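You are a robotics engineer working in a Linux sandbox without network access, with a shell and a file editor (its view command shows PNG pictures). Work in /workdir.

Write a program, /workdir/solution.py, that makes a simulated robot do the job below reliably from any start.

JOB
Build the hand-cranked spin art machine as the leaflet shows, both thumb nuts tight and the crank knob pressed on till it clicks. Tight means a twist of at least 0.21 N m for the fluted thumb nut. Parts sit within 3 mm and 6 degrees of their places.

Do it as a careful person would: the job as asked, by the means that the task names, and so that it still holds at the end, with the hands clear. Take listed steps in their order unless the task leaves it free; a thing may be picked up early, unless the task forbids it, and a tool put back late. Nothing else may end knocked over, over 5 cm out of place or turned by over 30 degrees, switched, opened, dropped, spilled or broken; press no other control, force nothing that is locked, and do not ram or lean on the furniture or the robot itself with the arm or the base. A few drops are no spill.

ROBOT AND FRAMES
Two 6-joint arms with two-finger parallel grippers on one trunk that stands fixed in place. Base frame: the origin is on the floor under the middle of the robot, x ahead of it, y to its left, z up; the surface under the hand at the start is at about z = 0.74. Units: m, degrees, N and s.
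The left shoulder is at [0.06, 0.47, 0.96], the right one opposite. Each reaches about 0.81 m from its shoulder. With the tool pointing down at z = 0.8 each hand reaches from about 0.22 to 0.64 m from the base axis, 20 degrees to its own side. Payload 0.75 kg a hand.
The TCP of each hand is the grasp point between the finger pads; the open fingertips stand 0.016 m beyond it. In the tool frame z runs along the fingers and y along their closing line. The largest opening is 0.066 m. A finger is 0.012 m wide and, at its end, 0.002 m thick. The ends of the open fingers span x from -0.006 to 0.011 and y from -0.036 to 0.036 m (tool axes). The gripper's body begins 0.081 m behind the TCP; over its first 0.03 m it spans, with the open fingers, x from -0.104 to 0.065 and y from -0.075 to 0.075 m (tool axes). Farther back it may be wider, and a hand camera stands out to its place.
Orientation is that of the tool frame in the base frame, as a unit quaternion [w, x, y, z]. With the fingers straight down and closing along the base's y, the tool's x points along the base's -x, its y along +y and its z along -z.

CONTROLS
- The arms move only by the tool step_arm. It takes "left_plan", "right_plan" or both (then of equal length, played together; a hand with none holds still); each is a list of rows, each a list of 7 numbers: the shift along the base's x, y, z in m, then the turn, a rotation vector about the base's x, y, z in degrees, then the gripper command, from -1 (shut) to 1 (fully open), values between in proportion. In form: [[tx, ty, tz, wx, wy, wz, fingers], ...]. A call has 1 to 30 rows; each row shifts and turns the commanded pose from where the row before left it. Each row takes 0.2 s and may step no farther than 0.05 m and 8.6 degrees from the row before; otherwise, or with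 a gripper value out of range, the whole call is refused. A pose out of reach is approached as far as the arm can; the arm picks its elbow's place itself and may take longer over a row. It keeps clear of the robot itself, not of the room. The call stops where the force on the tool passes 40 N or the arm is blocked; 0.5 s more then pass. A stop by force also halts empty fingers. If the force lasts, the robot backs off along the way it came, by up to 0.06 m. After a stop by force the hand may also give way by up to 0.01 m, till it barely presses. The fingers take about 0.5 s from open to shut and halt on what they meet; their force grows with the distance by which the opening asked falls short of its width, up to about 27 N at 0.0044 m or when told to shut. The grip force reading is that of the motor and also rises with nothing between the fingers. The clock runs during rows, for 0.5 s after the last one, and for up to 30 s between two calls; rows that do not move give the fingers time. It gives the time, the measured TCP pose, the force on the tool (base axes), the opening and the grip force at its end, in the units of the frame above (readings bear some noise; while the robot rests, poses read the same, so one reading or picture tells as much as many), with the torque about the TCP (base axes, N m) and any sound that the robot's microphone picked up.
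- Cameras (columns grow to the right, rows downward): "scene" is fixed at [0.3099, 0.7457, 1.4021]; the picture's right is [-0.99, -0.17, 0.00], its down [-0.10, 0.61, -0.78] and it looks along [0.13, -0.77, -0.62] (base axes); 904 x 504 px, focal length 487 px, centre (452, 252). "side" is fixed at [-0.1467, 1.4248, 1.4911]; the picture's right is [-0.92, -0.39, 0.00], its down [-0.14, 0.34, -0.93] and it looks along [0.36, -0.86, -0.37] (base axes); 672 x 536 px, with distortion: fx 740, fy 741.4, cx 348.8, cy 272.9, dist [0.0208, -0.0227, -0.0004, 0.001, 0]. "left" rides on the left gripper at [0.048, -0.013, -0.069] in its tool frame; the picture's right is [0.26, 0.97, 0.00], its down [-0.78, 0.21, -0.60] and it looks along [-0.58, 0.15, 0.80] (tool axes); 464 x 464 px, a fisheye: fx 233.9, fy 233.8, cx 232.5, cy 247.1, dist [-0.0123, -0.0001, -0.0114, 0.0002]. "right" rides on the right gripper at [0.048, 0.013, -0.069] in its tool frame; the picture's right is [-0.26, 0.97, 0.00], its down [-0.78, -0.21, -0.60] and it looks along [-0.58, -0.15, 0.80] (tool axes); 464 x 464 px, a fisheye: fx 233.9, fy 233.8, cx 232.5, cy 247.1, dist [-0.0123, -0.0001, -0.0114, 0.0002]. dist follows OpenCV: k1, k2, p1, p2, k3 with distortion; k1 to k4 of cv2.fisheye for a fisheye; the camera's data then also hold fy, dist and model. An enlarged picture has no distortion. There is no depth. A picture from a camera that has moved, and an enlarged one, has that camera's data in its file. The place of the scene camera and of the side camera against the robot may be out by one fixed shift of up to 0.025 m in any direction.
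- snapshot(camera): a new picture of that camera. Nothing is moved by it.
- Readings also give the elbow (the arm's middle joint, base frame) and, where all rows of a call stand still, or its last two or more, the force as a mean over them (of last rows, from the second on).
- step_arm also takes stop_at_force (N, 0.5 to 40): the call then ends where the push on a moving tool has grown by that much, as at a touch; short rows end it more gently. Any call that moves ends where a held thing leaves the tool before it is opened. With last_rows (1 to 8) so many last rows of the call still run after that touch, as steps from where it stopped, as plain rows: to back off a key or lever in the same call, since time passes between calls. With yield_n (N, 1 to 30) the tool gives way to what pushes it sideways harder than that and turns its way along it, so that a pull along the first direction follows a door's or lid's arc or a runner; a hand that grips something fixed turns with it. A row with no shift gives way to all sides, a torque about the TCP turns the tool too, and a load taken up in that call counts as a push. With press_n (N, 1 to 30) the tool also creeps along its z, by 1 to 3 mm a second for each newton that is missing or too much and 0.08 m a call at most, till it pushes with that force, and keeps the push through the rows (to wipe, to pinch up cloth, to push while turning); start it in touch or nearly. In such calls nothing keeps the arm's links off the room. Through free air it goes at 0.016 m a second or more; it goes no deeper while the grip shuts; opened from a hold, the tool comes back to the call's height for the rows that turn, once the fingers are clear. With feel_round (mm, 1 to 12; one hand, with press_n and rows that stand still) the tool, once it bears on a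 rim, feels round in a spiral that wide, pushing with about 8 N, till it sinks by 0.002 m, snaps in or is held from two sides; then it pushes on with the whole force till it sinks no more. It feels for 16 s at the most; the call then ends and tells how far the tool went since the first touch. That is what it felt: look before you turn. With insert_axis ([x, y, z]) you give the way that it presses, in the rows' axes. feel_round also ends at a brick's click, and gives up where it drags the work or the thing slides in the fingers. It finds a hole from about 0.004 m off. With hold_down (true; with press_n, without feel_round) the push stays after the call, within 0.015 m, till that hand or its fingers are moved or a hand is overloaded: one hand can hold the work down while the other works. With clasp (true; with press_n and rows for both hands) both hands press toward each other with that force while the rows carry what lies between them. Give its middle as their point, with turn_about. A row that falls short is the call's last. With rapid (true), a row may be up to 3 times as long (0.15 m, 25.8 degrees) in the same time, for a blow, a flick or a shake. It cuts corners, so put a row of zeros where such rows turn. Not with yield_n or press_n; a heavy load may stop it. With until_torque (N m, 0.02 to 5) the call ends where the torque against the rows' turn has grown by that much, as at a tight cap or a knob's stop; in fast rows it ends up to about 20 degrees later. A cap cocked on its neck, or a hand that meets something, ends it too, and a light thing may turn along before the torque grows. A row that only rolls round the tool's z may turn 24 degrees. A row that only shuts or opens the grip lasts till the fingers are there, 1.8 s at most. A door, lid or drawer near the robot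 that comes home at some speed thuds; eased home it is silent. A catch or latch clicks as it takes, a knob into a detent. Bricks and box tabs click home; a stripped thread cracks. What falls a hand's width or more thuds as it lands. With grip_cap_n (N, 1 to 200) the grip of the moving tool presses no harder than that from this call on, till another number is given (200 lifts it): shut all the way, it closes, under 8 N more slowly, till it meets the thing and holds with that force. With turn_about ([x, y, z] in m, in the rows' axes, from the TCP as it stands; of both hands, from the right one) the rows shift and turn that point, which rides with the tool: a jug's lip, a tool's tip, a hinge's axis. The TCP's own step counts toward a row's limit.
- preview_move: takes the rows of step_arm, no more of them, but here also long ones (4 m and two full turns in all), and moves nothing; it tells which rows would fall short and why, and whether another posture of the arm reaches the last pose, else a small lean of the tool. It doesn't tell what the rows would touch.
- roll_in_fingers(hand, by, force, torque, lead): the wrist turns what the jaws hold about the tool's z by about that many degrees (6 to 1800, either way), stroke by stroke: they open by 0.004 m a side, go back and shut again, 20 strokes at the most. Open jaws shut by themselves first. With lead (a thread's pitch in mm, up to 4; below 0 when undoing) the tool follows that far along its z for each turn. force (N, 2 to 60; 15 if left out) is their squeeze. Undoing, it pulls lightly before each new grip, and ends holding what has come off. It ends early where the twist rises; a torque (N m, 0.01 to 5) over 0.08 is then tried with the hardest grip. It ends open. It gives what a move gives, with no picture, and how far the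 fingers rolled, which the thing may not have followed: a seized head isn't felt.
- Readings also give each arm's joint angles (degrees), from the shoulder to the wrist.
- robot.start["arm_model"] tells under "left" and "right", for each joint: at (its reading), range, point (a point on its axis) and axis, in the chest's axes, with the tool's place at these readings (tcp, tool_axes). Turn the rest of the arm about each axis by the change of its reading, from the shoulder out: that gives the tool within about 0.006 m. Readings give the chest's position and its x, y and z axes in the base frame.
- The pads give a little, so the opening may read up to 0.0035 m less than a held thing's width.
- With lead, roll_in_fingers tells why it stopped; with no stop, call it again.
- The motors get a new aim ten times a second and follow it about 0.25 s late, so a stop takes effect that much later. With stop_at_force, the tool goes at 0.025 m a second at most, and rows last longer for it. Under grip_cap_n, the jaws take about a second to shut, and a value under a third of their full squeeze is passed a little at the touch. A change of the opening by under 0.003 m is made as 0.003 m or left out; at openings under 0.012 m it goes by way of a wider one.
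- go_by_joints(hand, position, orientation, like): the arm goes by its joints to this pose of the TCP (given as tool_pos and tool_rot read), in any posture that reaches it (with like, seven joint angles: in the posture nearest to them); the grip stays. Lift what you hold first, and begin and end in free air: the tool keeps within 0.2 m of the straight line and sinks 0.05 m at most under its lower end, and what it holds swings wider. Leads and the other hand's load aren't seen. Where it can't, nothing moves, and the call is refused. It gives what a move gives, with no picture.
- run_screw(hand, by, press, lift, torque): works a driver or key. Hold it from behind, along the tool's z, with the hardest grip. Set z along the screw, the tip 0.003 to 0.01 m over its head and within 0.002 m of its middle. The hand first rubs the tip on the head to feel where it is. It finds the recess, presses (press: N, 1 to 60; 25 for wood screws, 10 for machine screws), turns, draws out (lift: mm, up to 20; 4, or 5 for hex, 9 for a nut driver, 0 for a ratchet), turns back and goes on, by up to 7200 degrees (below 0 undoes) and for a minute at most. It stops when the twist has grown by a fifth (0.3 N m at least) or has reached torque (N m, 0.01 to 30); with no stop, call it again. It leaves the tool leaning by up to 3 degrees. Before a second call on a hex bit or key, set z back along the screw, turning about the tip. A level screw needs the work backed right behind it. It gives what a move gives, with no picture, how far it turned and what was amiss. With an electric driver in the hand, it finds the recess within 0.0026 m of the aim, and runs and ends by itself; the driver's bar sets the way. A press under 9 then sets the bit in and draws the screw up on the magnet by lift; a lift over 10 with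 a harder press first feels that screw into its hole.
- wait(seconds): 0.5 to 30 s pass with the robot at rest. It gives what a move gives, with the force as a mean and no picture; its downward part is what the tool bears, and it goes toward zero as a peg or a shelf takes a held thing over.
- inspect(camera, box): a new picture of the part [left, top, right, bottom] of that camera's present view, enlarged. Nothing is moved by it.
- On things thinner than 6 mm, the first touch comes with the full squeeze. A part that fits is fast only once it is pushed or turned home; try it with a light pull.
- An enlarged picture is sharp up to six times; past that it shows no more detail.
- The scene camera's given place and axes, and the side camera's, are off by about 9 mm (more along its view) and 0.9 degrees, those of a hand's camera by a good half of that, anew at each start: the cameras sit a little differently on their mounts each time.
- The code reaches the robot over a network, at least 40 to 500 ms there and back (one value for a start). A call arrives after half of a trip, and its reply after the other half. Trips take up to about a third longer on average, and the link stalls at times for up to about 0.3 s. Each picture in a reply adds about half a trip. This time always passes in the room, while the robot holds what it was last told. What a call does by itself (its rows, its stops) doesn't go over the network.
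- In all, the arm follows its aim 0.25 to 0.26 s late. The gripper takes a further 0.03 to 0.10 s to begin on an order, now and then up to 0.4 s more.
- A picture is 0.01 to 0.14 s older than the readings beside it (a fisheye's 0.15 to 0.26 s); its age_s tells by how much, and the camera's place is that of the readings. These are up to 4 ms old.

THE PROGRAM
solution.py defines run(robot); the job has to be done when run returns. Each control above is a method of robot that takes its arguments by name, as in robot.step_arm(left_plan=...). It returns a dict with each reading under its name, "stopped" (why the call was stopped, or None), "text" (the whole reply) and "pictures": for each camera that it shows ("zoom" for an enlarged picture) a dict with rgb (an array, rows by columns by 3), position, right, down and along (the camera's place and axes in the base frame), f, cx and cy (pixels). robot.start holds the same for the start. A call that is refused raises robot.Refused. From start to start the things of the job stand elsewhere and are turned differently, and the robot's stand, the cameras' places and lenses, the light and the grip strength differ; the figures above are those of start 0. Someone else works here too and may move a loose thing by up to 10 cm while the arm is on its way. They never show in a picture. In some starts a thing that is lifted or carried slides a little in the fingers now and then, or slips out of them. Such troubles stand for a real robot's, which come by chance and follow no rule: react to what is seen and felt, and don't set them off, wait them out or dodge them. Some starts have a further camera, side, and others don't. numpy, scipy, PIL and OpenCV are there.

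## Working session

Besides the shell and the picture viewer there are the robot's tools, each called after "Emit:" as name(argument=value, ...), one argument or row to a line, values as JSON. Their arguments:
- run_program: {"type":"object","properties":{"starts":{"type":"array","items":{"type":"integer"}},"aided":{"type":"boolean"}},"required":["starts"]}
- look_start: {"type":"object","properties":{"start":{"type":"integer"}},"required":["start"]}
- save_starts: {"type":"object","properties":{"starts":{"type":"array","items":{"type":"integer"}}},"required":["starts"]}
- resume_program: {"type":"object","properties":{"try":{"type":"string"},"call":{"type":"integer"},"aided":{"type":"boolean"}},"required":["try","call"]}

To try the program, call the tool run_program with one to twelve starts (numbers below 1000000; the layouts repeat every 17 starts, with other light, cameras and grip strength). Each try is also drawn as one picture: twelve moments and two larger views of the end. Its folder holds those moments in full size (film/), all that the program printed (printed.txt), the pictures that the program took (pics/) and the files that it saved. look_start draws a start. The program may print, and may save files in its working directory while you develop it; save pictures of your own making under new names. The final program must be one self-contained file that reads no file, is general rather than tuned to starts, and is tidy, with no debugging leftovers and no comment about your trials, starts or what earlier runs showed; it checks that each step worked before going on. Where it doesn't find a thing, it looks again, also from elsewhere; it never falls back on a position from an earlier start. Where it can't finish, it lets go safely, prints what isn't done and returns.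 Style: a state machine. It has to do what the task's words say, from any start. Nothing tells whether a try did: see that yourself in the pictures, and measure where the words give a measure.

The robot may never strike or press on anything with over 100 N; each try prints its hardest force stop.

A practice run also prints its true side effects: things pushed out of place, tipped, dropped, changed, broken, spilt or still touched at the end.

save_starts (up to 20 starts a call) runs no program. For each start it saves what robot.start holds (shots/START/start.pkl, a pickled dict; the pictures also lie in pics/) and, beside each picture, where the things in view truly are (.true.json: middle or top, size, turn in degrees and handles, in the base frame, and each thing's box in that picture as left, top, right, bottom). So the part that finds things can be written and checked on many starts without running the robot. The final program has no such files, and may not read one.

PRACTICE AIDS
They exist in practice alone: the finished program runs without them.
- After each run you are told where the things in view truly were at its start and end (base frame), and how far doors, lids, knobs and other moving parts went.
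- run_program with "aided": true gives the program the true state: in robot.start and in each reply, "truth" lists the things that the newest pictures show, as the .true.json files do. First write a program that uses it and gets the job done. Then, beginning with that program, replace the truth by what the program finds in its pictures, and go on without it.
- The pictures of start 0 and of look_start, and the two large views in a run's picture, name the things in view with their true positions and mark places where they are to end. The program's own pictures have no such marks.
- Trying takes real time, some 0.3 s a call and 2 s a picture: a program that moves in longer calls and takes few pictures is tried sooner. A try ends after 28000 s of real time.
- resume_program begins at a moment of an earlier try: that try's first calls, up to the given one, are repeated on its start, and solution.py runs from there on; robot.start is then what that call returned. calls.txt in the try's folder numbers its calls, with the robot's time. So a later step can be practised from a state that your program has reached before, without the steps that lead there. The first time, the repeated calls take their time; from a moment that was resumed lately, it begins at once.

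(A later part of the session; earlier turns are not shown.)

Emit:
run_program(
  starts=[40,41,42,43,44,45,46,47,48,49,50,36],
  aided=true,
)

```text
start 40: the program ran to its end; ended at 817 s after 497 calls; force stops 0; side effects: none; picture: runs/029_start40/film.png
truly, at the start (base frame, m): spin art base middle [0.484, 0.0, 0.777], turned -90.0 degrees; brass bush middle [0.336, 0.157, 0.744], turned 28.0 degrees; brass bush middle [0.362, 0.026, 0.744], turned -99.0 degrees; brass bush middle [0.31, -0.153, 0.744], turned 85.0 degrees; crank gear middle [0.643, -0.293, 0.767], turned -115.0 degrees; double gear middle [0.448, -0.507, 0.755], turned 133.0 degrees; spindle gear middle [0.708, -0.419, 0.775], turned 168.0 degrees; spacer pillar middle [0.377, 0.094, 0.76], turned 125.0 degrees; spacer pillar middle [0.318, -0.285, 0.76], turned 86.0 degrees; bridge bar middle [0.595, 0.033, 0.75], turned -90.0 degrees; spin paint bottle middle [0.31, -0.477, 0.784], turned 81.0 degrees; spin paint bottle middle [0.599, -0.468, 0.784], turned -69.0 degrees; splash bowl middle [0.37, 0.378, 0.766], turned -180.0 degrees; canvas cradle middle [0.495, -0.278, 0.752], turned -110.0 degrees; mini canvas middle [0.353, -0.35, 0.748], turned -17.0 degrees; guard ring middle [0.585, 0.391, 0.748], turned 72.0 degrees
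truly, at the end (base frame, m): spin art base middle [0.484, 0.0, 0.777], turned -90.0 degrees; brass bush middle [0.484, -0.012, 0.761], turned 89.0 degrees; brass bush middle [0.484, 0.056, 0.761], turned -172.0 degrees; brass bush middle [0.484, -0.085, 0.761], turned 99.0 degrees; crank gear middle [0.484, -0.085, 0.792], turned -1.0 degrees; double gear middle [0.484, -0.012, 0.787], turned -155.0 degrees; spindle gear middle [0.708, -0.419, 0.775], turned 168.0 degrees; spacer pillar middle [0.377, 0.094, 0.76], turned 125.0 degrees; spacer pillar middle [0.318, -0.285, 0.76], turned 86.0 degrees; bridge bar middle [0.595, 0.033, 0.75], turned -90.0 degrees; spin paint bottle middle [0.31, -0.477, 0.784], turned 81.0 degrees; spin paint bottle middle [0.599, -0.468, 0.784], turned -69.0 degrees; splash bowl middle [0.37, 0.378, 0.766], turned -180.0 degrees; canvas cradle middle [0.495, -0.278, 0.752], turned -110.0 degrees; mini canvas middle [0.353, -0.35, 0.748], turned -17.0 degrees; guard ring middle [0.585, 0.391, 0.748], turned 72.0 degrees

start 41: the program ran to its end; ended at 1407 s after 840 calls; force stops 0; side effects: none; picture: runs/029_start41/film.png
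truly, at the start (base frame, m): spin art base middle [0.363, 0.088, 0.777], turned -87.0 degrees; brass bush middle [0.208, 0.132, 0.744], turned -62.0 degrees; brass bush middle [0.306, 0.341, 0.744], turned -176.0 degrees; brass bush middle [0.246, -0.053, 0.744], turned -134.0 degrees; crank gear middle [0.478, -0.171, 0.767], turned -91.0 degrees; double gear middle [0.399, -0.295, 0.755], turned -90.0 degrees; spindle gear middle [0.409, -0.437, 0.775], turned -108.0 degrees; spacer pillar middle [0.242, 0.181, 0.76], turned 33.0 degrees; spacer pillar middle [0.268, -0.142, 0.76], turned 22.0 degrees; bridge bar middle [0.516, 0.099, 0.75], turned 94.0 degrees; spin paint bottle middle [0.27, -0.189, 0.784], turned -31.0 degrees; spin paint bottle middle [0.541, -0.326, 0.784], turned 114.0 degrees; splash bowl middle [0.294, 0.504, 0.766], turned 4.0 degrees; canvas cradle middle [0.627, -0.243, 0.752], turned 95.0 degrees; mini canvas middle [0.249, -0.341, 0.748], turned 6.0 degrees; guard ring middle [0.515, 0.459, 0.748], turned -95.0 degrees
truly, at the end (base frame, m): spin art base middle [0.363, 0.088, 0.777], turned -87.0 degrees; brass bush middle [0.366, 0.003, 0.761], turned 157.0 degrees; crank gear middle [0.367, 0.003, 0.792], turned -85.0 degrees; double gear middle [0.363, 0.075, 0.781], turned 7.0 degrees; spindle gear middle [0.36, 0.144, 0.8], turned -148.0 degrees; spacer pillar middle [0.348, 0.017, 0.787], turned 147.0 degrees; spacer pillar middle [0.37, -0.071, 0.777], turned -156.0 degrees; bridge bar middle [0.516, 0.099, 0.75], turned 94.0 degrees; spin paint bottle middle [0.27, -0.189, 0.784], turned -31.0 degrees; spin paint bottle middle [0.541, -0.326, 0.784], turned 114.0 degrees; splash bowl middle [0.294, 0.504, 0.766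], turned 4.0 degrees; canvas cradle middle [0.627, -0.243, 0.752], turned 95.0 degrees; mini canvas middle [0.249, -0.341, 0.748], turned 6.0 degrees; guard ring middle [0.515, 0.459, 0.748], turned -95.0 degrees; crank arm middle [0.536, 0.315, 0.754], turned 3.0 degrees; fluted thumb nut middle [0.375, -0.186, 0.75], turned -25.0 degrees

start 42: the program ran to its end; ended at 1126 s after 744 calls; force stops 0; side effects: none; picture: runs/029_start42/film.png
truly, at the start (base frame, m): spin art base middle [0.395, -0.106, 0.777], turned -90.0 degrees; brass bush middle [0.263, -0.075, 0.744], turned -55.0 degrees; brass bush middle [0.246, -0.123, 0.744], turned -31.0 degrees; brass bush middle [0.241, -0.202, 0.744], turned -176.0 degrees; crank gear middle [0.525, -0.4, 0.767], turned -90.0 degrees; double gear middle [0.52, -0.571, 0.755], turned -145.0 degrees; spindle gear middle [0.425, -0.454, 0.775], turned -176.0 degrees; spacer pillar middle [0.285, 0.075, 0.76], turned 1.0 degrees; spacer pillar middle [0.288, -0.012, 0.76], turned 82.0 degrees; bridge bar middle [0.52, -0.086, 0.75], turned -90.0 degrees; spin paint bottle middle [0.274, -0.274, 0.784], turned 93.0 degrees; spin paint bottle middle [0.233, -0.327, 0.784], turned 159.0 degrees; splash bowl middle [0.311, 0.278, 0.766], turned -90.0 degrees; canvas cradle middle [0.376, -0.338, 0.752], turned -4.0 degrees; mini canvas middle [0.321, -0.445, 0.748], turned 13.0 degrees; guard ring middle [0.591, 0.326, 0.748], turned -158.0 degrees
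truly, at the end (base frame, m): spin art base middle [0.395, -0.106, 0.777], turned -90.0 degrees; brass bush middle [0.395, -0.117, 0.761], turned 140.0 degrees; brass bush middle [0.394, -0.191, 0.761], turned -135.0 degrees; brass bush middle [0.396, -0.049, 0.761], turned 64.0 degrees; crank gear middle [0.394, -0.191, 0.792], turned -92.0 degrees; double gear middle [0.395, -0.118, 0.78], turned -60.0 degrees; spindle gear middle [0.395, -0.05, 0.8], turned -179.0 degrees; spacer pillar middle [0.397, 0.052, 0.777], turned 16.0 degrees; spacer pillar middle [0.394, -0.264, 0.777], turned 82.0 degrees; bridge bar middle [0.395, -0.106, 0.808], turned -90.0 degrees; spin paint bottle middle [0.274, -0.274, 0.784], turned 93.0 degrees; spin paint bottle middle [0.233, -0.327, 0.784], turned 159.0 degrees; splash bowl middle [0.311, 0.278, 0.766], turned -90.0 degrees; canvas cradle middle [0.454, -0.329, 0.752], turned 6.0 degrees; mini canvas middle [0.321, -0.445, 0.748], turned 13.0 degrees; guard ring middle [0.591, 0.326, 0.748], turned -158.0 degrees

start 43: the program ran to its end; ended at 1387 s after 858 calls; force stops 0; side effects: none; picture: runs/029_start43/film.png
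truly, at the start (base frame, m): spin art base middle [0.391, -0.069, 0.777], turned -89.0 degrees; brass bush middle [0.273, -0.068, 0.744], turned -90.0 degrees; brass bush middle [0.254, 0.241, 0.744], turned 98.0 degrees; brass bush middle [0.197, 0.184, 0.744], turned -174.0 degrees; crank gear middle [0.541, -0.382, 0.767], turned 7.0 degrees; double gear middle [0.399, -0.445, 0.755], turned -90.0 degrees; spindle gear middle [0.523, -0.526, 0.775], turned -69.0 degrees; spacer pillar middle [0.263, 0.053, 0.76], turned -85.0 degrees; spacer pillar middle [0.263, -0.168, 0.76], turned 13.0 degrees; bridge bar middle [0.542, -0.055, 0.75], turned -84.0 degrees; spin paint bottle middle [0.381, -0.575, 0.784], turned 121.0 degrees; spin paint bottle middle [0.434, -0.335, 0.784], turned -171.0 degrees; splash bowl middle [0.3, 0.371, 0.766], turned 164.0 degrees; canvas cradle middle [0.336, -0.297, 0.752], turned 3.0 degrees; mini canvas middle [0.239, -0.451, 0.748], turned 115.0 degrees; guard ring middle [0.677, 0.311, 0.748], turned 3.0 degrees
truly, at the end (base frame, m): spin art base middle [0.391, -0.069, 0.777], turned -89.0 degrees; brass bush middle [0.392, -0.153, 0.761], turned -89.0 degrees; brass bush middle [0.391, -0.081, 0.761], turned -128.0 degrees; crank gear middle [0.392, -0.154, 0.792], turned 93.0 degrees; double gear middle [0.391, -0.081, 0.781], turned -44.0 degrees; spindle gear middle [0.39, -0.013, 0.8], turned -12.0 degrees; spacer pillar middle [0.352, -0.06, 0.802], turned -83.0 degrees; spacer pillar middle [0.393, -0.226, 0.777], turned 77.0 degrees; bridge bar middle [0.542, -0.055, 0.75], turned -84.0 degrees; spin paint bottle middle [0.381, -0.575, 0.784], turned 121.0 degrees; spin paint bottle middle [0.434, -0.335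, 0.784], turned -171.0 degrees; splash bowl middle [0.387, 0.366, 0.766], turned 163.0 degrees; canvas cradle middle [0.336, -0.297, 0.752], turned 3.0 degrees; mini canvas middle [0.239, -0.451, 0.748], turned 115.0 degrees; guard ring middle [0.677, 0.311, 0.748], turned 3.0 degrees; crank arm middle [0.364, 0.224, 0.754], turned 10.0 degrees

start 44: the program ran to its end; ended at 1688 s after 1165 calls; force stops 0; side effects: none; picture: runs/029_start44/film.png
truly, at the start (base frame, m): spin art base middle [0.395, -0.054, 0.777], turned -91.0 degrees; brass bush middle [0.213, -0.054, 0.744], turned 11.0 degrees; brass bush middle [0.208, 0.021, 0.744], turned 12.0 degrees; brass bush middle [0.358, 0.188, 0.744], turned -90.0 degrees; crank gear middle [0.682, -0.32, 0.767], turned -161.0 degrees; double gear middle [0.466, -0.428, 0.755], turned -88.0 degrees; spindle gear middle [0.616, -0.451, 0.775], turned -153.0 degrees; spacer pillar middle [0.27, -0.061, 0.76], turned -21.0 degrees; spacer pillar middle [0.236, 0.058, 0.76], turned 169.0 degrees; bridge bar middle [0.524, -0.052, 0.75], turned -88.0 degrees; spin paint bottle middle [0.371, -0.44, 0.784], turned 40.0 degrees; spin paint bottle middle [0.227, -0.33, 0.784], turned 31.0 degrees; splash bowl middle [0.317, 0.372, 0.766], turned 10.0 degrees; canvas cradle middle [0.347, -0.294, 0.752], turned 10.0 degrees; mini canvas middle [0.309, -0.519, 0.748], turned -15.0 degrees; guard ring middle [0.549, 0.36, 0.748], turned 111.0 degrees
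truly, at the end (base frame, m): spin art base middle [0.394, -0.055, 0.777], turned -91.0 degrees; brass bush middle [0.392, -0.139, 0.761], turned -156.0 degrees; brass bush middle [0.395, 0.002, 0.761], turned -125.0 degrees; brass bush middle [0.394, -0.066, 0.761], turned -134.0 degrees; crank gear middle [0.392, -0.139, 0.792], turned -90.0 degrees; double gear middle [0.394, -0.067, 0.78], turned -45.0 degrees; spindle gear middle [0.395, 0.002, 0.8], turned -92.0 degrees; spacer pillar middle [0.397, 0.104, 0.777], turned 83.0 degrees; spacer pillar middle [0.391, -0.212, 0.777], turned 18.0 degrees; bridge bar middle [0.393, -0.054, 0.808], turned -91.0 degrees; spin paint bottle middle [0.347, 0.104, 0.801], turned 129.0 degrees; spin paint bottle middle [0.446, 0.103, 0.801], turned 133.0 degrees; splash bowl middle [0.317, 0.372, 0.766], turned 10.0 degrees; canvas cradle middle [0.347, -0.294, 0.752], turned 10.0 degrees; mini canvas middle [0.309, -0.519, 0.748], turned -15.0 degrees; guard ring middle [0.549, 0.36, 0.748], turned 111.0 degrees

start 45: the program ran to its end; ended at 2011 s after 1294 calls; force stops 0; side effects: none; picture: runs/029_start45/film.png
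truly, at the start (base frame, m): spin art base middle [0.384, 0.05, 0.777], turned -90.0 degrees; brass bush middle [0.283, 0.197, 0.744], turned 15.0 degrees; brass bush middle [0.212, 0.079, 0.744], turned -7.0 degrees; brass bush middle [0.272, 0.075, 0.744], turned -125.0 degrees; crank gear middle [0.546, -0.234, 0.767], turned -84.0 degrees; double gear middle [0.397, -0.319, 0.755], turned -89.0 degrees; spindle gear middle [0.482, -0.413, 0.775], turned 108.0 degrees; spacer pillar middle [0.225, 0.022, 0.76], turned 27.0 degrees; spacer pillar middle [0.347, -0.228, 0.76], turned -146.0 degrees; bridge bar middle [0.543, 0.051, 0.75], turned -89.0 degrees; spin paint bottle middle [0.234, -0.479, 0.784], turned -9.0 degrees; spin paint bottle middle [0.563, -0.414, 0.784], turned 140.0 degrees; splash bowl middle [0.327, 0.381, 0.766], turned -87.0 degrees; canvas cradle middle [0.356, -0.505, 0.752], turned 21.0 degrees; mini canvas middle [0.275, -0.339, 0.748], turned 44.0 degrees; guard ring middle [0.558, 0.433, 0.748], turned 66.0 degrees
truly, at the end (base frame, m): spin art base middle [0.383, 0.051, 0.777], turned -90.0 degrees; brass bush middle [0.383, 0.039, 0.761], turned -13.0 degrees; brass bush middle [0.383, 0.106, 0.761], turned 129.0 degrees; brass bush middle [0.383, -0.034, 0.761], turned -108.0 degrees; crank gear middle [0.383, -0.034, 0.792], turned -89.0 degrees; double gear middle [0.383, 0.039, 0.78], turned -44.0 degrees; spindle gear middle [0.383, 0.107, 0.8], turned 90.0 degrees; spacer pillar middle [0.383, 0.209, 0.777], turned 180.0 degrees; spacer pillar middle [0.383, -0.108, 0.777], turned -133.0 degrees; bridge bar middle [0.382, 0.051, 0.808], turned -90.0 degrees; spin paint bottle middle [0.332, 0.209, 0.801], turned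 64.0 degrees; spin paint bottle middle [0.433, 0.209, 0.801], turned 116.0 degrees; splash bowl middle [0.382, 0.107, 0.832], turned -131.0 degrees; canvas cradle middle [0.383, 0.107, 0.835], turned -91.0 degrees; mini canvas middle [0.383, 0.107, 0.848], turned -91.0 degrees; guard ring middle [0.382, 0.107, 0.858], turned 27.0 degrees

start 46: the program ran to its end; ended at 2622 s after 1568 calls; force stops 0; side effects: none; picture: runs/029_start46/film.png
truly, at the start (base frame, m): spin art base middle [0.384, 0.0, 0.777], turned -90.0 degrees; brass bush middle [0.227, -0.119, 0.744], turned -171.0 degrees; brass bush middle [0.262, 0.063, 0.744], turned -163.0 degrees; brass bush middle [0.227, 0.134, 0.744], turned 123.0 degrees; crank gear middle [0.489, -0.275, 0.767], turned -90.0 degrees; double gear middle [0.461, -0.429, 0.755], turned -74.0 degrees; spindle gear middle [0.587, -0.457, 0.775], turned 98.0 degrees; spacer pillar middle [0.191, -0.12, 0.76], turned -95.0 degrees; spacer pillar middle [0.576, -0.055, 0.76], turned -178.0 degrees; bridge bar middle [0.519, -0.026, 0.75], turned -90.0 degrees; spin paint bottle middle [0.341, -0.339, 0.784], turned -21.0 degrees; spin paint bottle middle [0.242, -0.236, 0.784], turned 93.0 degrees; splash bowl middle [0.387, 0.359, 0.766], turned -103.0 degrees; canvas cradle middle [0.336, -0.252, 0.752], turned -7.0 degrees; mini canvas middle [0.31, -0.521, 0.748], turned 158.0 degrees; guard ring middle [0.662, 0.284, 0.748], turned 94.0 degrees
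truly, at the end (base frame, m): spin art base middle [0.383, 0.0, 0.777], turned -90.0 degrees; brass bush middle [0.383, 0.056, 0.761], turned 45.0 degrees; brass bush middle [0.383, -0.085, 0.761], turned -118.0 degrees; brass bush middle [0.383, -0.013, 0.761], turned -104.0 degrees; crank gear middle [0.383, -0.085, 0.792], turned -84.0 degrees; double gear middle [0.383, -0.012, 0.78], turned -31.0 degrees; spindle gear middle [0.383, 0.056, 0.8], turned 103.0 degrees; spacer pillar middle [0.384, 0.158, 0.777], turned -7.0 degrees; spacer pillar middle [0.383, -0.158, 0.777], turned 154.0 degrees; bridge bar middle [0.383, 0.001, 0.808], turned -90.0 degrees; spin paint bottle middle [0.333, 0.159, 0.801], turned 143.0 degrees; spin paint bottle middle [0.434, 0.158, 0.801], turned 108.0 degrees; splash bowl middle [0.383, 0.057, 0.832], turned -117.0 degrees; canvas cradle middle [0.383, 0.056, 0.835], turned 104.0 degrees; mini canvas middle [0.383, 0.056, 0.848], turned 104.0 degrees; guard ring middle [0.384, 0.056, 0.858], turned 2.0 degrees

start 47: the program ran to its end; ended at 1293 s after 1039 calls; force stops 0; side effects: none; picture: runs/029_start47/film.png
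truly, at the start (base frame, m): spin art base middle [0.434, 0.0, 0.777], turned -90.0 degrees; brass bush middle [0.254, -0.136, 0.744], turned -164.0 degrees; brass bush middle [0.272, 0.064, 0.744], turned 173.0 degrees; brass bush middle [0.332, 0.172, 0.744], turned -174.0 degrees; crank gear middle [0.565, -0.271, 0.767], turned -96.0 degrees; double gear middle [0.448, -0.494, 0.755], turned -178.0 degrees; spindle gear middle [0.624, -0.409, 0.775], turned 144.0 degrees; spacer pillar middle [0.283, -0.31, 0.76], turned -53.0 degrees; spacer pillar middle [0.281, -0.249, 0.76], turned -152.0 degrees; bridge bar middle [0.594, -0.014, 0.75], turned -85.0 degrees; spin paint bottle middle [0.318, -0.139, 0.784], turned -141.0 degrees; spin paint bottle middle [0.314, -0.447, 0.784], turned 166.0 degrees; splash bowl middle [0.341, 0.364, 0.766], turned -38.0 degrees; canvas cradle middle [0.403, -0.247, 0.752], turned 18.0 degrees; mini canvas middle [0.418, -0.387, 0.748], turned 169.0 degrees; guard ring middle [0.602, 0.424, 0.748], turned -154.0 degrees
truly, at the end (base frame, m): spin art base middle [0.431, 0.0, 0.777], turned -90.0 degrees; brass bush middle [0.431, 0.056, 0.761], turned -59.0 degrees; brass bush middle [0.431, -0.085, 0.761], turned -172.0 degrees; brass bush middle [0.431, -0.012, 0.761], turned 171.0 degrees; crank gear middle [0.431, -0.085, 0.792], turned -89.0 degrees; double gear middle [0.431, -0.012, 0.78], turned -121.0 degrees; spindle gear middle [0.431, 0.056, 0.8], turned 179.0 degrees; spacer pillar middle [0.43, -0.158, 0.777], turned -67.0 degrees; spacer pillar middle [0.431, 0.158, 0.777], turned -138.0 degrees; bridge bar middle [0.432, 0.0, 0.808], turned -90.0 degrees; spin paint bottle middle [0.382, 0.158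, 0.801], turned -112.0 degrees; spin paint bottle middle [0.482, 0.157, 0.801], turned -73.0 degrees; splash bowl middle [0.432, 0.056, 0.832], turned -68.0 degrees; canvas cradle middle [0.339, 0.046, 0.754], turned 105.0 degrees; mini canvas middle [0.418, -0.387, 0.748], turned 169.0 degrees; guard ring middle [0.602, 0.424, 0.748], turned -154.0 degrees

start 48: the program ran to its end; ended at 2194 s after 1459 calls; force stops 0; side effects: none; picture: runs/029_start48/film.png
truly, at the start (base frame, m): spin art base middle [0.434, -0.112, 0.777], turned -92.0 degrees; brass bush middle [0.293, -0.153, 0.744], turned 168.0 degrees; brass bush middle [0.287, 0.159, 0.744], turned -110.0 degrees; brass bush middle [0.35, 0.139, 0.744], turned 94.0 degrees; crank gear middle [0.555, -0.431, 0.767], turned 176.0 degrees; double gear middle [0.443, -0.647, 0.755], turned -19.0 degrees; spindle gear middle [0.699, -0.443, 0.775], turned 24.0 degrees; spacer pillar middle [0.325, 0.069, 0.76], turned 137.0 degrees; spacer pillar middle [0.364, -0.455, 0.76], turned 56.0 degrees; bridge bar middle [0.572, -0.135, 0.75], turned -91.0 degrees; spin paint bottle middle [0.287, -0.605, 0.784], turned -47.0 degrees; spin paint bottle middle [0.549, -0.551, 0.784], turned -77.0 degrees; splash bowl middle [0.403, 0.3, 0.766], turned 30.0 degrees; canvas cradle middle [0.388, -0.353, 0.752], turned 0.0 degrees; mini canvas middle [0.292, -0.46, 0.748], turned 86.0 degrees; guard ring middle [0.677, 0.295, 0.748], turned 170.0 degrees
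truly, at the end (base frame, m): spin art base middle [0.433, -0.111, 0.777], turned -91.0 degrees; brass bush middle [0.431, -0.196, 0.761], turned 152.0 degrees; brass bush middle [0.433, -0.123, 0.761], turned -50.0 degrees; brass bush middle [0.434, -0.055, 0.761], turned -153.0 degrees; crank gear middle [0.431, -0.196, 0.792], turned -176.0 degrees; double gear middle [0.433, -0.124, 0.78], turned 44.0 degrees; spindle gear middle [0.435, -0.055, 0.8], turned 90.0 degrees; spacer pillar middle [0.436, 0.047, 0.777], turned 152.0 degrees; spacer pillar middle [0.429, -0.269, 0.777], turned 67.0 degrees; bridge bar middle [0.434, -0.111, 0.808], turned -91.0 degrees; spin paint bottle middle [0.386, 0.047, 0.801], turned 48.0 degrees; spin paint bottle middle [0.487, 0.045, 0.801], turned -3.0 degrees; splash bowl middle [0.435, -0.056, 0.832], turned -104.0 degrees; canvas cradle middle [0.434, -0.055, 0.835], turned -90.0 degrees; mini canvas middle [0.536, -0.207, 0.748], turned 79.0 degrees; guard ring middle [0.435, -0.056, 0.858], turned 137.0 degrees

start 49: the program ran to its end; ended at 436 s after 341 calls; force stops 0; side effects: sa bush1 is still touched; picture: runs/029_start49/film.png
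truly, at the start (base frame, m): spin art base middle [0.42, -0.013, 0.777], turned -88.0 degrees; brass bush middle [0.301, 0.21, 0.744], turned 102.0 degrees; brass bush middle [0.239, 0.186, 0.744], turned -169.0 degrees; brass bush middle [0.275, -0.211, 0.744], turned -5.0 degrees; crank gear middle [0.566, -0.304, 0.767], turned -91.0 degrees; double gear middle [0.507, -0.51, 0.755], turned 68.0 degrees; spindle gear middle [0.634, -0.409, 0.775], turned 24.0 degrees; spacer pillar middle [0.28, -0.078, 0.76], turned 6.0 degrees; spacer pillar middle [0.244, 0.054, 0.76], turned -53.0 degrees; bridge bar middle [0.574, -0.002, 0.75], turned -87.0 degrees; spin paint bottle middle [0.388, -0.441, 0.784], turned 176.0 degrees; spin paint bottle middle [0.31, -0.443, 0.784], turned -1.0 degrees; splash bowl middle [0.354, 0.325, 0.766], turned -90.0 degrees; canvas cradle middle [0.415, -0.256, 0.752], turned 5.0 degrees; mini canvas middle [0.389, -0.338, 0.748], turned 7.0 degrees; guard ring middle [0.633, 0.395, 0.748], turned 15.0 degrees
truly, at the end (base frame, m): spin art base middle [0.422, -0.012, 0.777], turned -88.0 degrees; brass bush middle [0.301, 0.21, 0.744], turned 102.0 degrees; brass bush middle [0.425, -0.096, 0.804], turned -58.0 degrees; brass bush middle [0.412, -0.099, 0.761], turned 112.0 degrees; crank gear middle [0.566, -0.304, 0.767], turned -91.0 degrees; double gear middle [0.507, -0.51, 0.755], turned 68.0 degrees; spindle gear middle [0.634, -0.409, 0.775], turned 24.0 degrees; spacer pillar middle [0.28, -0.078, 0.76], turned 6.0 degrees; spacer pillar middle [0.244, 0.054, 0.76], turned -53.0 degrees; bridge bar middle [0.574, -0.002, 0.75], turned -87.0 degrees; spin paint bottle middle [0.388, -0.441, 0.784], turned 176.0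 degrees; spin paint bottle middle [0.31, -0.443, 0.784], turned -1.0 degrees; splash bowl middle [0.354, 0.325, 0.766], turned -90.0 degrees; canvas cradle middle [0.415, -0.256, 0.752], turned 5.0 degrees; mini canvas middle [0.389, -0.338, 0.748], turned 7.0 degrees; guard ring middle [0.633, 0.395, 0.748], turned 15.0 degrees

start 50: the program ran to its end; ended at 2418 s after 1392 calls; force stops 0; side effects: none; picture: runs/029_start50/film.png
truly, at the start (base frame, m): spin art base middle [0.484, 0.05, 0.777], turned -90.0 degrees; brass bush middle [0.665, 0.083, 0.744], turned 71.0 degrees; brass bush middle [0.301, -0.147, 0.744], turned 26.0 degrees; brass bush middle [0.355, 0.041, 0.744], turned -59.0 degrees; crank gear middle [0.64, -0.236, 0.767], turned -4.0 degrees; double gear middle [0.489, -0.319, 0.755], turned -103.0 degrees; spindle gear middle [0.63, -0.386, 0.775], turned -162.0 degrees; spacer pillar middle [0.314, -0.02, 0.76], turned -2.0 degrees; spacer pillar middle [0.355, -0.088, 0.76], turned -27.0 degrees; bridge bar middle [0.604, 0.042, 0.75], turned -87.0 degrees; spin paint bottle middle [0.355, -0.21, 0.784], turned -8.0 degrees; spin paint bottle middle [0.321, -0.427, 0.784], turned -27.0 degrees; splash bowl middle [0.407, 0.407, 0.766], turned -95.0 degrees; canvas cradle middle [0.443, -0.18, 0.752], turned -1.0 degrees; mini canvas middle [0.476, -0.484, 0.748], turned 0.0 degrees; guard ring middle [0.636, 0.399, 0.748], turned -81.0 degrees
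truly, at the end (base frame, m): spin art base middle [0.483, 0.05, 0.777], turned -90.0 degrees; brass bush middle [0.483, 0.107, 0.761], turned 129.0 degrees; brass bush middle [0.483, 0.038, 0.761], turned 85.0 degrees; brass bush middle [0.483, -0.035, 0.761], turned -102.0 degrees; crank gear middle [0.483, -0.034, 0.792], turned 0.0 degrees; double gear middle [0.483, 0.038, 0.78], turned -113.0 degrees; spindle gear middle [0.482, 0.107, 0.8], turned -77.0 degrees; spacer pillar middle [0.484, -0.108, 0.777], turned -18.0 degrees; spacer pillar middle [0.483, 0.208, 0.777], turned 4.0 degrees; bridge bar middle [0.482, 0.051, 0.808], turned -90.0 degrees; spin paint bottle middle [0.432, 0.208, 0.801], turned 22.0 degrees; spin paint bottle middle [0.532, 0.209, 0.801], turned 93.0 degrees; splash bowl middle [0.482, 0.107, 0.832], turned -124.0 degrees; canvas cradle middle [0.483, 0.106, 0.835], turned 104.0 degrees; mini canvas middle [0.483, 0.106, 0.848], turned 105.0 degrees; guard ring middle [0.481, 0.108, 0.858], turned -126.0 degrees

start 36: the program ran to its end; ended at 2010 s after 1254 calls; force stops 0; side effects: none; picture: runs/029_start36/film.png
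truly, at the start (base frame, m): spin art base middle [0.384, -0.05, 0.777], turned -90.0 degrees; brass bush middle [0.212, -0.064, 0.744], turned 123.0 degrees; brass bush middle [0.235, 0.079, 0.744], turned -126.0 degrees; brass bush middle [0.209, 0.181, 0.744], turned 171.0 degrees; crank gear middle [0.513, -0.326, 0.767], turned -80.0 degrees; double gear middle [0.505, -0.478, 0.755], turned -71.0 degrees; spindle gear middle [0.379, -0.569, 0.775], turned 80.0 degrees; spacer pillar middle [0.278, -0.053, 0.76], turned -151.0 degrees; spacer pillar middle [0.277, 0.193, 0.76], turned 179.0 degrees; bridge bar middle [0.542, -0.035, 0.75], turned -91.0 degrees; spin paint bottle middle [0.272, -0.123, 0.784], turned -137.0 degrees; spin paint bottle middle [0.252, -0.479, 0.784], turned -38.0 degrees; splash bowl middle [0.302, 0.328, 0.766], turned -174.0 degrees; canvas cradle middle [0.388, -0.326, 0.752], turned -93.0 degrees; mini canvas middle [0.248, -0.395, 0.748], turned 170.0 degrees; guard ring middle [0.572, 0.391, 0.748], turned 150.0 degrees
truly, at the end (base frame, m): spin art base middle [0.382, -0.051, 0.777], turned -91.0 degrees; brass bush middle [0.382, -0.063, 0.761], turned 3.0 degrees; brass bush middle [0.38, -0.136, 0.761], turned 100.0 degrees; brass bush middle [0.383, 0.005, 0.761], turned -54.0 degrees; crank gear middle [0.38, -0.136, 0.792], turned -94.0 degrees; double gear middle [0.381, -0.063, 0.78], turned -28.0 degrees; spindle gear middle [0.383, 0.005, 0.8], turned 166.0 degrees; spacer pillar middle [0.379, -0.21, 0.777], turned 163.0 degrees; spacer pillar middle [0.385, 0.107, 0.777], turned -180.0 degrees; bridge bar middle [0.382, -0.051, 0.808], turned -91.0 degrees; spin paint bottle middle [0.335, 0.107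, 0.801], turned -107.0 degrees; spin paint bottle middle [0.435, 0.106, 0.801], turned 52.0 degrees; splash bowl middle [0.383, 0.006, 0.832], turned 171.0 degrees; canvas cradle middle [0.383, 0.005, 0.835], turned 78.0 degrees; mini canvas middle [0.382, 0.005, 0.848], turned 78.0 degrees; guard ring middle [0.383, 0.006, 0.858], turned 90.0 degrees
```

```bash
cd /workdir; python3 dev/lg.py 029 | cut -c1-170 | sed 's/  */ /g'
```

```text
029_start36 |4@248 ease ease 
 312(487s) SETBACK the double gear does not go home
 ease ease |5@362 ease |9@581 tw0.34 |10@665 sd tw0.36 |11@773 sd sd |13@909 ease |17@1080 sd feed12@1155 
 1155(1844s) SETBACK the crank arm does not go on
 |18@1173 sd snap 
 1254(2009s) END done 19 real 4039 cpu 222 rss 245
029_start40 |1@113 
 131 DROP bush 8 [447.4 1.5 815.2] |2@186 search 
 208 DROP bush 9 [488.9 56.4 806.3] search |3@258 
 281 DROP crank gear 1 [ 615.3 -231.8 819.7] search |4@323 
 341 DROP double gear 19 [488. -10.9 821.4] search search search search 
 497(817s) END done 4 real 1181 cpu 181 rss 176
029_start41 |2@197 
 213 ! step_arm | heard: thud [([0.2498, 0.1355, 0.8458], [-4.1, 8.9, 1.6])]
 214 DROP bush 6 [253.7 127.8 831.9] search |4@309 
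 327 DROP double gear 14 [365.9 71.2 819.6] search |5@375 search 
 404 DROP spindle gear 27 [378.8 124. 855. ] search ease |6@470 
 487 DROP pillar 12 [361.8 -32.8 863. ] search |7@596 search search search search 
 840(1406s) END done 7 real 2319 cpu 413 rss 229
029_start42 |3@208 
 226 DROP crank gear 8 [ 398.9 -188.4 841.9] search 
 235(306s) SETBACK the crank gear can't be taken
 search |4@282 
 300 DROP double gear 9 [ 496. -246.8 834.3] search |5@346 
 364 DROP spindle gear 4 [ 482.4 -283.3 815. ] search sd topple search |7@489 
 509 DROP pillar 1 [318.9 68.5 837.9] search |8@571 
 590 DROP bridge 5 [ 400.9 -101.8 861.5] search tow tow 
 599(799s) SETBACK the bridge can't be taken
 search nohold@625 
 625(868s) SETBACK it is unclear how the bridge is held
 put_back sd 
 660 ! step_arm | stopped in row 7 (right hand): the held thing left the tool; the commanded pose is now the measured one [([0.4103, -0
 660(947s) SETBACK stopped in row 7 (right hand): the held thing left the tool; the commanded pose is now the measured on
 search search 
 744(1125s) END done 9 real 1914 cpu 308 rss 249
029_start43 |1@123 
 132(201s) SETBACK the bush is not where it was
 |2@177 search 
 189(272s) SETBACK the bush is not where it was
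 search 
 205(303s) SETBACK the bush is not where it was
 search |5@348 ease |6@403 
 420 DROP pillar 6 [ 389.6 -132.8 857. ] |7@472 search search search search 
 635 DROP pillar 1 [367. -47.4 875. ] search search search search search search search search search 
 858(1373s) END done 7 real 2362 cpu 458 rss 178
029_start44 |2@150 sd |5@298 ease feed13@355 ease 
 371(462s) SETBACK the spindle gear does not go home
 |9@579 
 597 DROP nut 8 [ 389.5 -210.2 834.9] tw0.35 |10@678 search 
 684(835s) SETBACK the nut can't be taken
 search search search sd topple search sd 
 845 DROP nut 3 [353.2 73. 843.6] search tw0.41 |11@932 sd |12@1000 
 1020 DROP pink bottle 22 [342.7 102.2 830. ] search 
 1037(1444s) SETBACK the pink bottle can't be taken
 search search search search 
 1165(1688s) SETBACK SKIP pink bottle
 1165(1688s) END done 13 real 3104 cpu 313 rss 269
029_start45 |4@235 ease |9@484 tw0.40 |10@564 sd tw0.34 |11@676 sd sd 
 758 DROP teal bottle 11 [435.4 213. 825.5] search sd |12@836 sd 
 886 ! step_arm | heard: thud [([0.3354, 0.2068, 0.9008], [0.7, -1.4, 4.4])]
 887 DROP pink bottle 7 [336.5 209.2 861.4] search |14@969 
 991 DROP cradle 11 [ 492.3 -137.4 841.2] search |15@1027 
 1044 DROP canvas 18 [387.8 98.1 889. ] search |16@1088 
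 1105 DROP ring 5 [519.5 285.9 878.2] search |17@1145 
 1167 ! step_arm | heard: thud [([0.4777, 0.0811, 0.9116], [-14.2, 12.5, -1.4])]
 1168 DROP crank arm 7 [491.7 69.2 903.7] search sd |18@1237 
 1256 DROP knob 29 [377.5 -64.7 878.5] search 
 1276 ! step_arm right hand out of reach, approached as far as the arm can: row 24 (row 24: the arm would meet the robot's body; short b
 1276(1972s) SETBACK the arm does not get there
 1280 ! step_arm right hand out of reach, approached as far as the arm can: row 3 (row 3: the arm would meet the robot's body; short by 
 1280(1981s) SETBACK the arm does not get there
 1284 ! step_arm right hand out of reach, approached as far as the arm can: row 3 (row 3: the arm would meet the robot's body; short by 
 1284(1990s) SETBACK the arm does not get there
 1288 ! step_arm right hand out of reach, approached as far as the arm can: row 3 (row 3: the arm would meet the robot's body; short by 
 1288(1999s) SETBACK the arm does not get there
 1292 ! step_arm right hand out of reach, approached as far as the arm can: row 3 (row 3: the arm would meet the robot's body; short by 
 1292(2008s) SETBACK the arm does not get there
 1294(2011s) END done 18 real 3443 cpu 291 rss 249
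029_start46 |4@270 ease ease |5@334 ease |7@433 search search search sd |9@693 tw0.37 |10@771 sd 
 852(1351s) SETBACK the nut is not in its seat
 search search sd topple search sd topple search tw0.37 |11@1035 sd |13@1137 search |14@1191 
 1214 DROP cradle 12 [409.8 -14.1 896.2] search |15@1255 
 1274 DROP canvas 7 [ 493.1 -317.8 798.5] search |17@1346 sd 
 1403 DROP crank arm 17 [ 389.1 -103.3 859.4] search |18@1443 
 1460 DROP knob 21 [ 349. -105.2 871.1] search 
 1476(2450s) SETBACK the knob is not where it was
 search sd snap 
 1568(2621s) END done 19 real 4449 cpu 432 rss 279
029_start47 |2@166 sd |5@352 ease ease 
 433(504s) SETBACK the spindle gear does not go home
 |7@522 sd |9@645 tw0.33 |10@721 tw0.42 |11@805 sd |14@953 sd 
 1011 DROP cradle 7 [425.6 39.6 879.2] search 
 1017(1254s) SETBACK the cradle can't be taken
 search 
 1022(1264s) SETBACK the cradle can't be taken
 search 
 1027(1272s) SETBACK the cradle can't be taken
 search 
 1032(1280s) SETBACK the cradle can't be taken
 search 
 1037(1288s) SETBACK the cradle can't be taken
 1039(1292s) END done 14 real 2684 cpu 162 rss 233
029_start48 |4@304 ease |6@404 
 415(546s) SETBACK the fingers missed the pillar
 |8@531 
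 552 ! step_arm | stopped in row 6 (right hand): the held thing left the tool; the commanded pose is now the measured one [([0.5103, -0
 552(714s) SETBACK stopped in row 6 (right hand): the held thing left the tool; the commanded pose is now the measured on
 search 
 575 ! step_arm | stopped in row 5 (right hand): the held thing left the tool; the commanded pose is now the measured one [([0.5422, -0
 575(752s) SETBACK stopped in row 5 (right hand): the held thing left the tool; the commanded pose is now the measured on
 search |9@634 tw0.37 |10@707 search search tw0.34 |13@923 ease |14@971 
 994 DROP cradle 9 [ 455.9 -160.6 893.9] search |15@1047 
 1066 DROP canvas 11 [ 466.5 -132.6 889.9] search 
 1072(1526s) SETBACK the canvas can't be taken
 search 
 1077(1539s) SETBACK the canvas can't be taken
 search 
 1082(1549s) SETBACK the canvas can't be taken
 search 
 1087(1558s) SETBACK the canvas can't be taken
 search 
 1092(1568s) SETBACK the canvas can't be taken
 1094(1574s) SETBACK SKIP canvas
 |16@1094 
 1113 DROP ring 19 [436.7 -51.8 879. ] search |17@1155 
 1182 ! step_arm | stopped in row 6 (left hand): the held thing left the tool; the commanded pose is now the measured one [([0.291, 0.07
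 1182(1718s) SETBACK stopped in row 6 (left hand): the held thing left the tool; the commanded pose is now the measured one
 search sd 
 1236 ! step_arm | heard: thud | stopped in row 7 (right hand): the held thing left the tool; the commanded pose is now the measured one
 1237 DROP crank arm 12 [359.3 22.3 895.3] search sd topple search sd |18@1345 search sd 
 1406 DROP knob 3 [336.5 3.2 905.4] search 
 1415(2086s) SETBACK the knob can't be taken
 search 
 1425(2109s) SETBACK the knob can't be taken
 search 
 1434(2130s) SETBACK the knob can't be taken
 search 
 1441(2150s) SETBACK the knob can't be taken
 search 
 1457(2170s) SETBACK the knob can't be taken
 1459(2194s) END done 18 real 3748 cpu 371 rss 249
029_start49 |0@78 feed20@121 
 121(162s) SETBACK the bush does not go on
 feed18@146 
 146(188s) SETBACK the bush does not go on
 feed19@175 
 175(220s) SETBACK the bush does not go on
 put_back sd 
 237 ! step_arm right hand out of reach, approached as far as the arm can: row 4 (row 4: joint 2 at its end (1 is at the shoulder); sho
 237(302s) SETBACK the arm does not get there
 272(345s) SETBACK the bush is not in its seat
 ease ease 
 340(434s) SETBACK the bush does not go home
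 341(436s) END done 0 real 735 cpu 63 rss 176
029_start50 |4@236 ease |5@297 sd feed17@380 ease |7@457 feed52@545 ease |9@616 tw0.33 |10@697 tw0.41 |11@781 sd |12@851 sd |14@950 sd |15@1023 sd |17@1124 sd 
 1177 DROP crank arm 8 [486.6 -50.9 845.9] search 
 1184(2014s) SETBACK the crank arm can't be taken
 search 
 1190(2028s) SETBACK the crank arm can't be taken
 search sd |18@1270 sd 
 1323 DROP knob 26 [483.8 -72.4 876. ] search snap 
 1392(2417s) END done 19 real 4367 cpu 256 rss 258
```

```bash
cd /workdir; ls; ls runs | tail -30; wc -l src/*; cat dev/ctl.json
```

```text
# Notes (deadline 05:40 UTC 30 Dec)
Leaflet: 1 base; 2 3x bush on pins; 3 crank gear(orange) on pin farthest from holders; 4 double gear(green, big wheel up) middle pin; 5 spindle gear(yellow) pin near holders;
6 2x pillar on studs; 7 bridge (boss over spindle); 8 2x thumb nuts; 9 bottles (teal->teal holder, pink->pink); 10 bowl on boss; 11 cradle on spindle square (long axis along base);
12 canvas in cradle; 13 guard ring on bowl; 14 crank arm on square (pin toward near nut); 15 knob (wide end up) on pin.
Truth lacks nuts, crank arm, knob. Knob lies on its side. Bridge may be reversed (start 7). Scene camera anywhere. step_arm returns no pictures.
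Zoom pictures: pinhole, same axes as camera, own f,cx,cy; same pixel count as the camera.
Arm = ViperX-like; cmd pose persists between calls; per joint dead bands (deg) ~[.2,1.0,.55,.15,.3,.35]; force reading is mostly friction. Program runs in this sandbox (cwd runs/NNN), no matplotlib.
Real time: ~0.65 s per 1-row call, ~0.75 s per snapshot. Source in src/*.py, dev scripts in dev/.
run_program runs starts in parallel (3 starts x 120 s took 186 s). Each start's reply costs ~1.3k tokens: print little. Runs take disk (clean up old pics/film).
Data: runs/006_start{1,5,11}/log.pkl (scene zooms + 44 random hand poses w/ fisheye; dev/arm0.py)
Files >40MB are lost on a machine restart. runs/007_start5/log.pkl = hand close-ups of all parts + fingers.
dev
pics
runs
shots
solution.py
src
start0
025_start4
025_start6
025_start7
025_start8
025_start9
026_start13
026_start14
026_start15
026_start16
026_start17
026_start18
026_start22
026_start26
026_start28
026_start37
027_start19
027_start21
028_start19
029_start36
029_start40
029_start41
029_start42
029_start43
029_start44
029_start45
029_start46
029_start47
029_start48
029_start49
029_start50
      0 src/__pycache__
    100 src/a_geom.py
     54 src/b_kin.py
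    175 src/c_solids.py
    114 src/d_parts.py
    311 src/e_vision.py
     93 src/f_belief.py
    271 src/g_arm.py
    207 src/h_find.py
    236 src/i_world.py
    108 src/j_space.py
    324 src/k_plan.py
    647 src/l_task.py
   2640 total
{"setbacks":6,"searches":3,"nonuts":0,"drops":{"40":[0,8,0.7],"41":[0,8,0.7],"42":[3,8,0.9],"43":[6,10,0.9],"44":[9,12,0.9],"45":[11,18,0.8],"46":[13,18,0.8],"47":[14,18,0.9],"48":[14,18,0.9],"49":[16,18,1],"50":[17,18,1],"36":[18,18,0]}}wc: src/__pycache__: Is a directory
```

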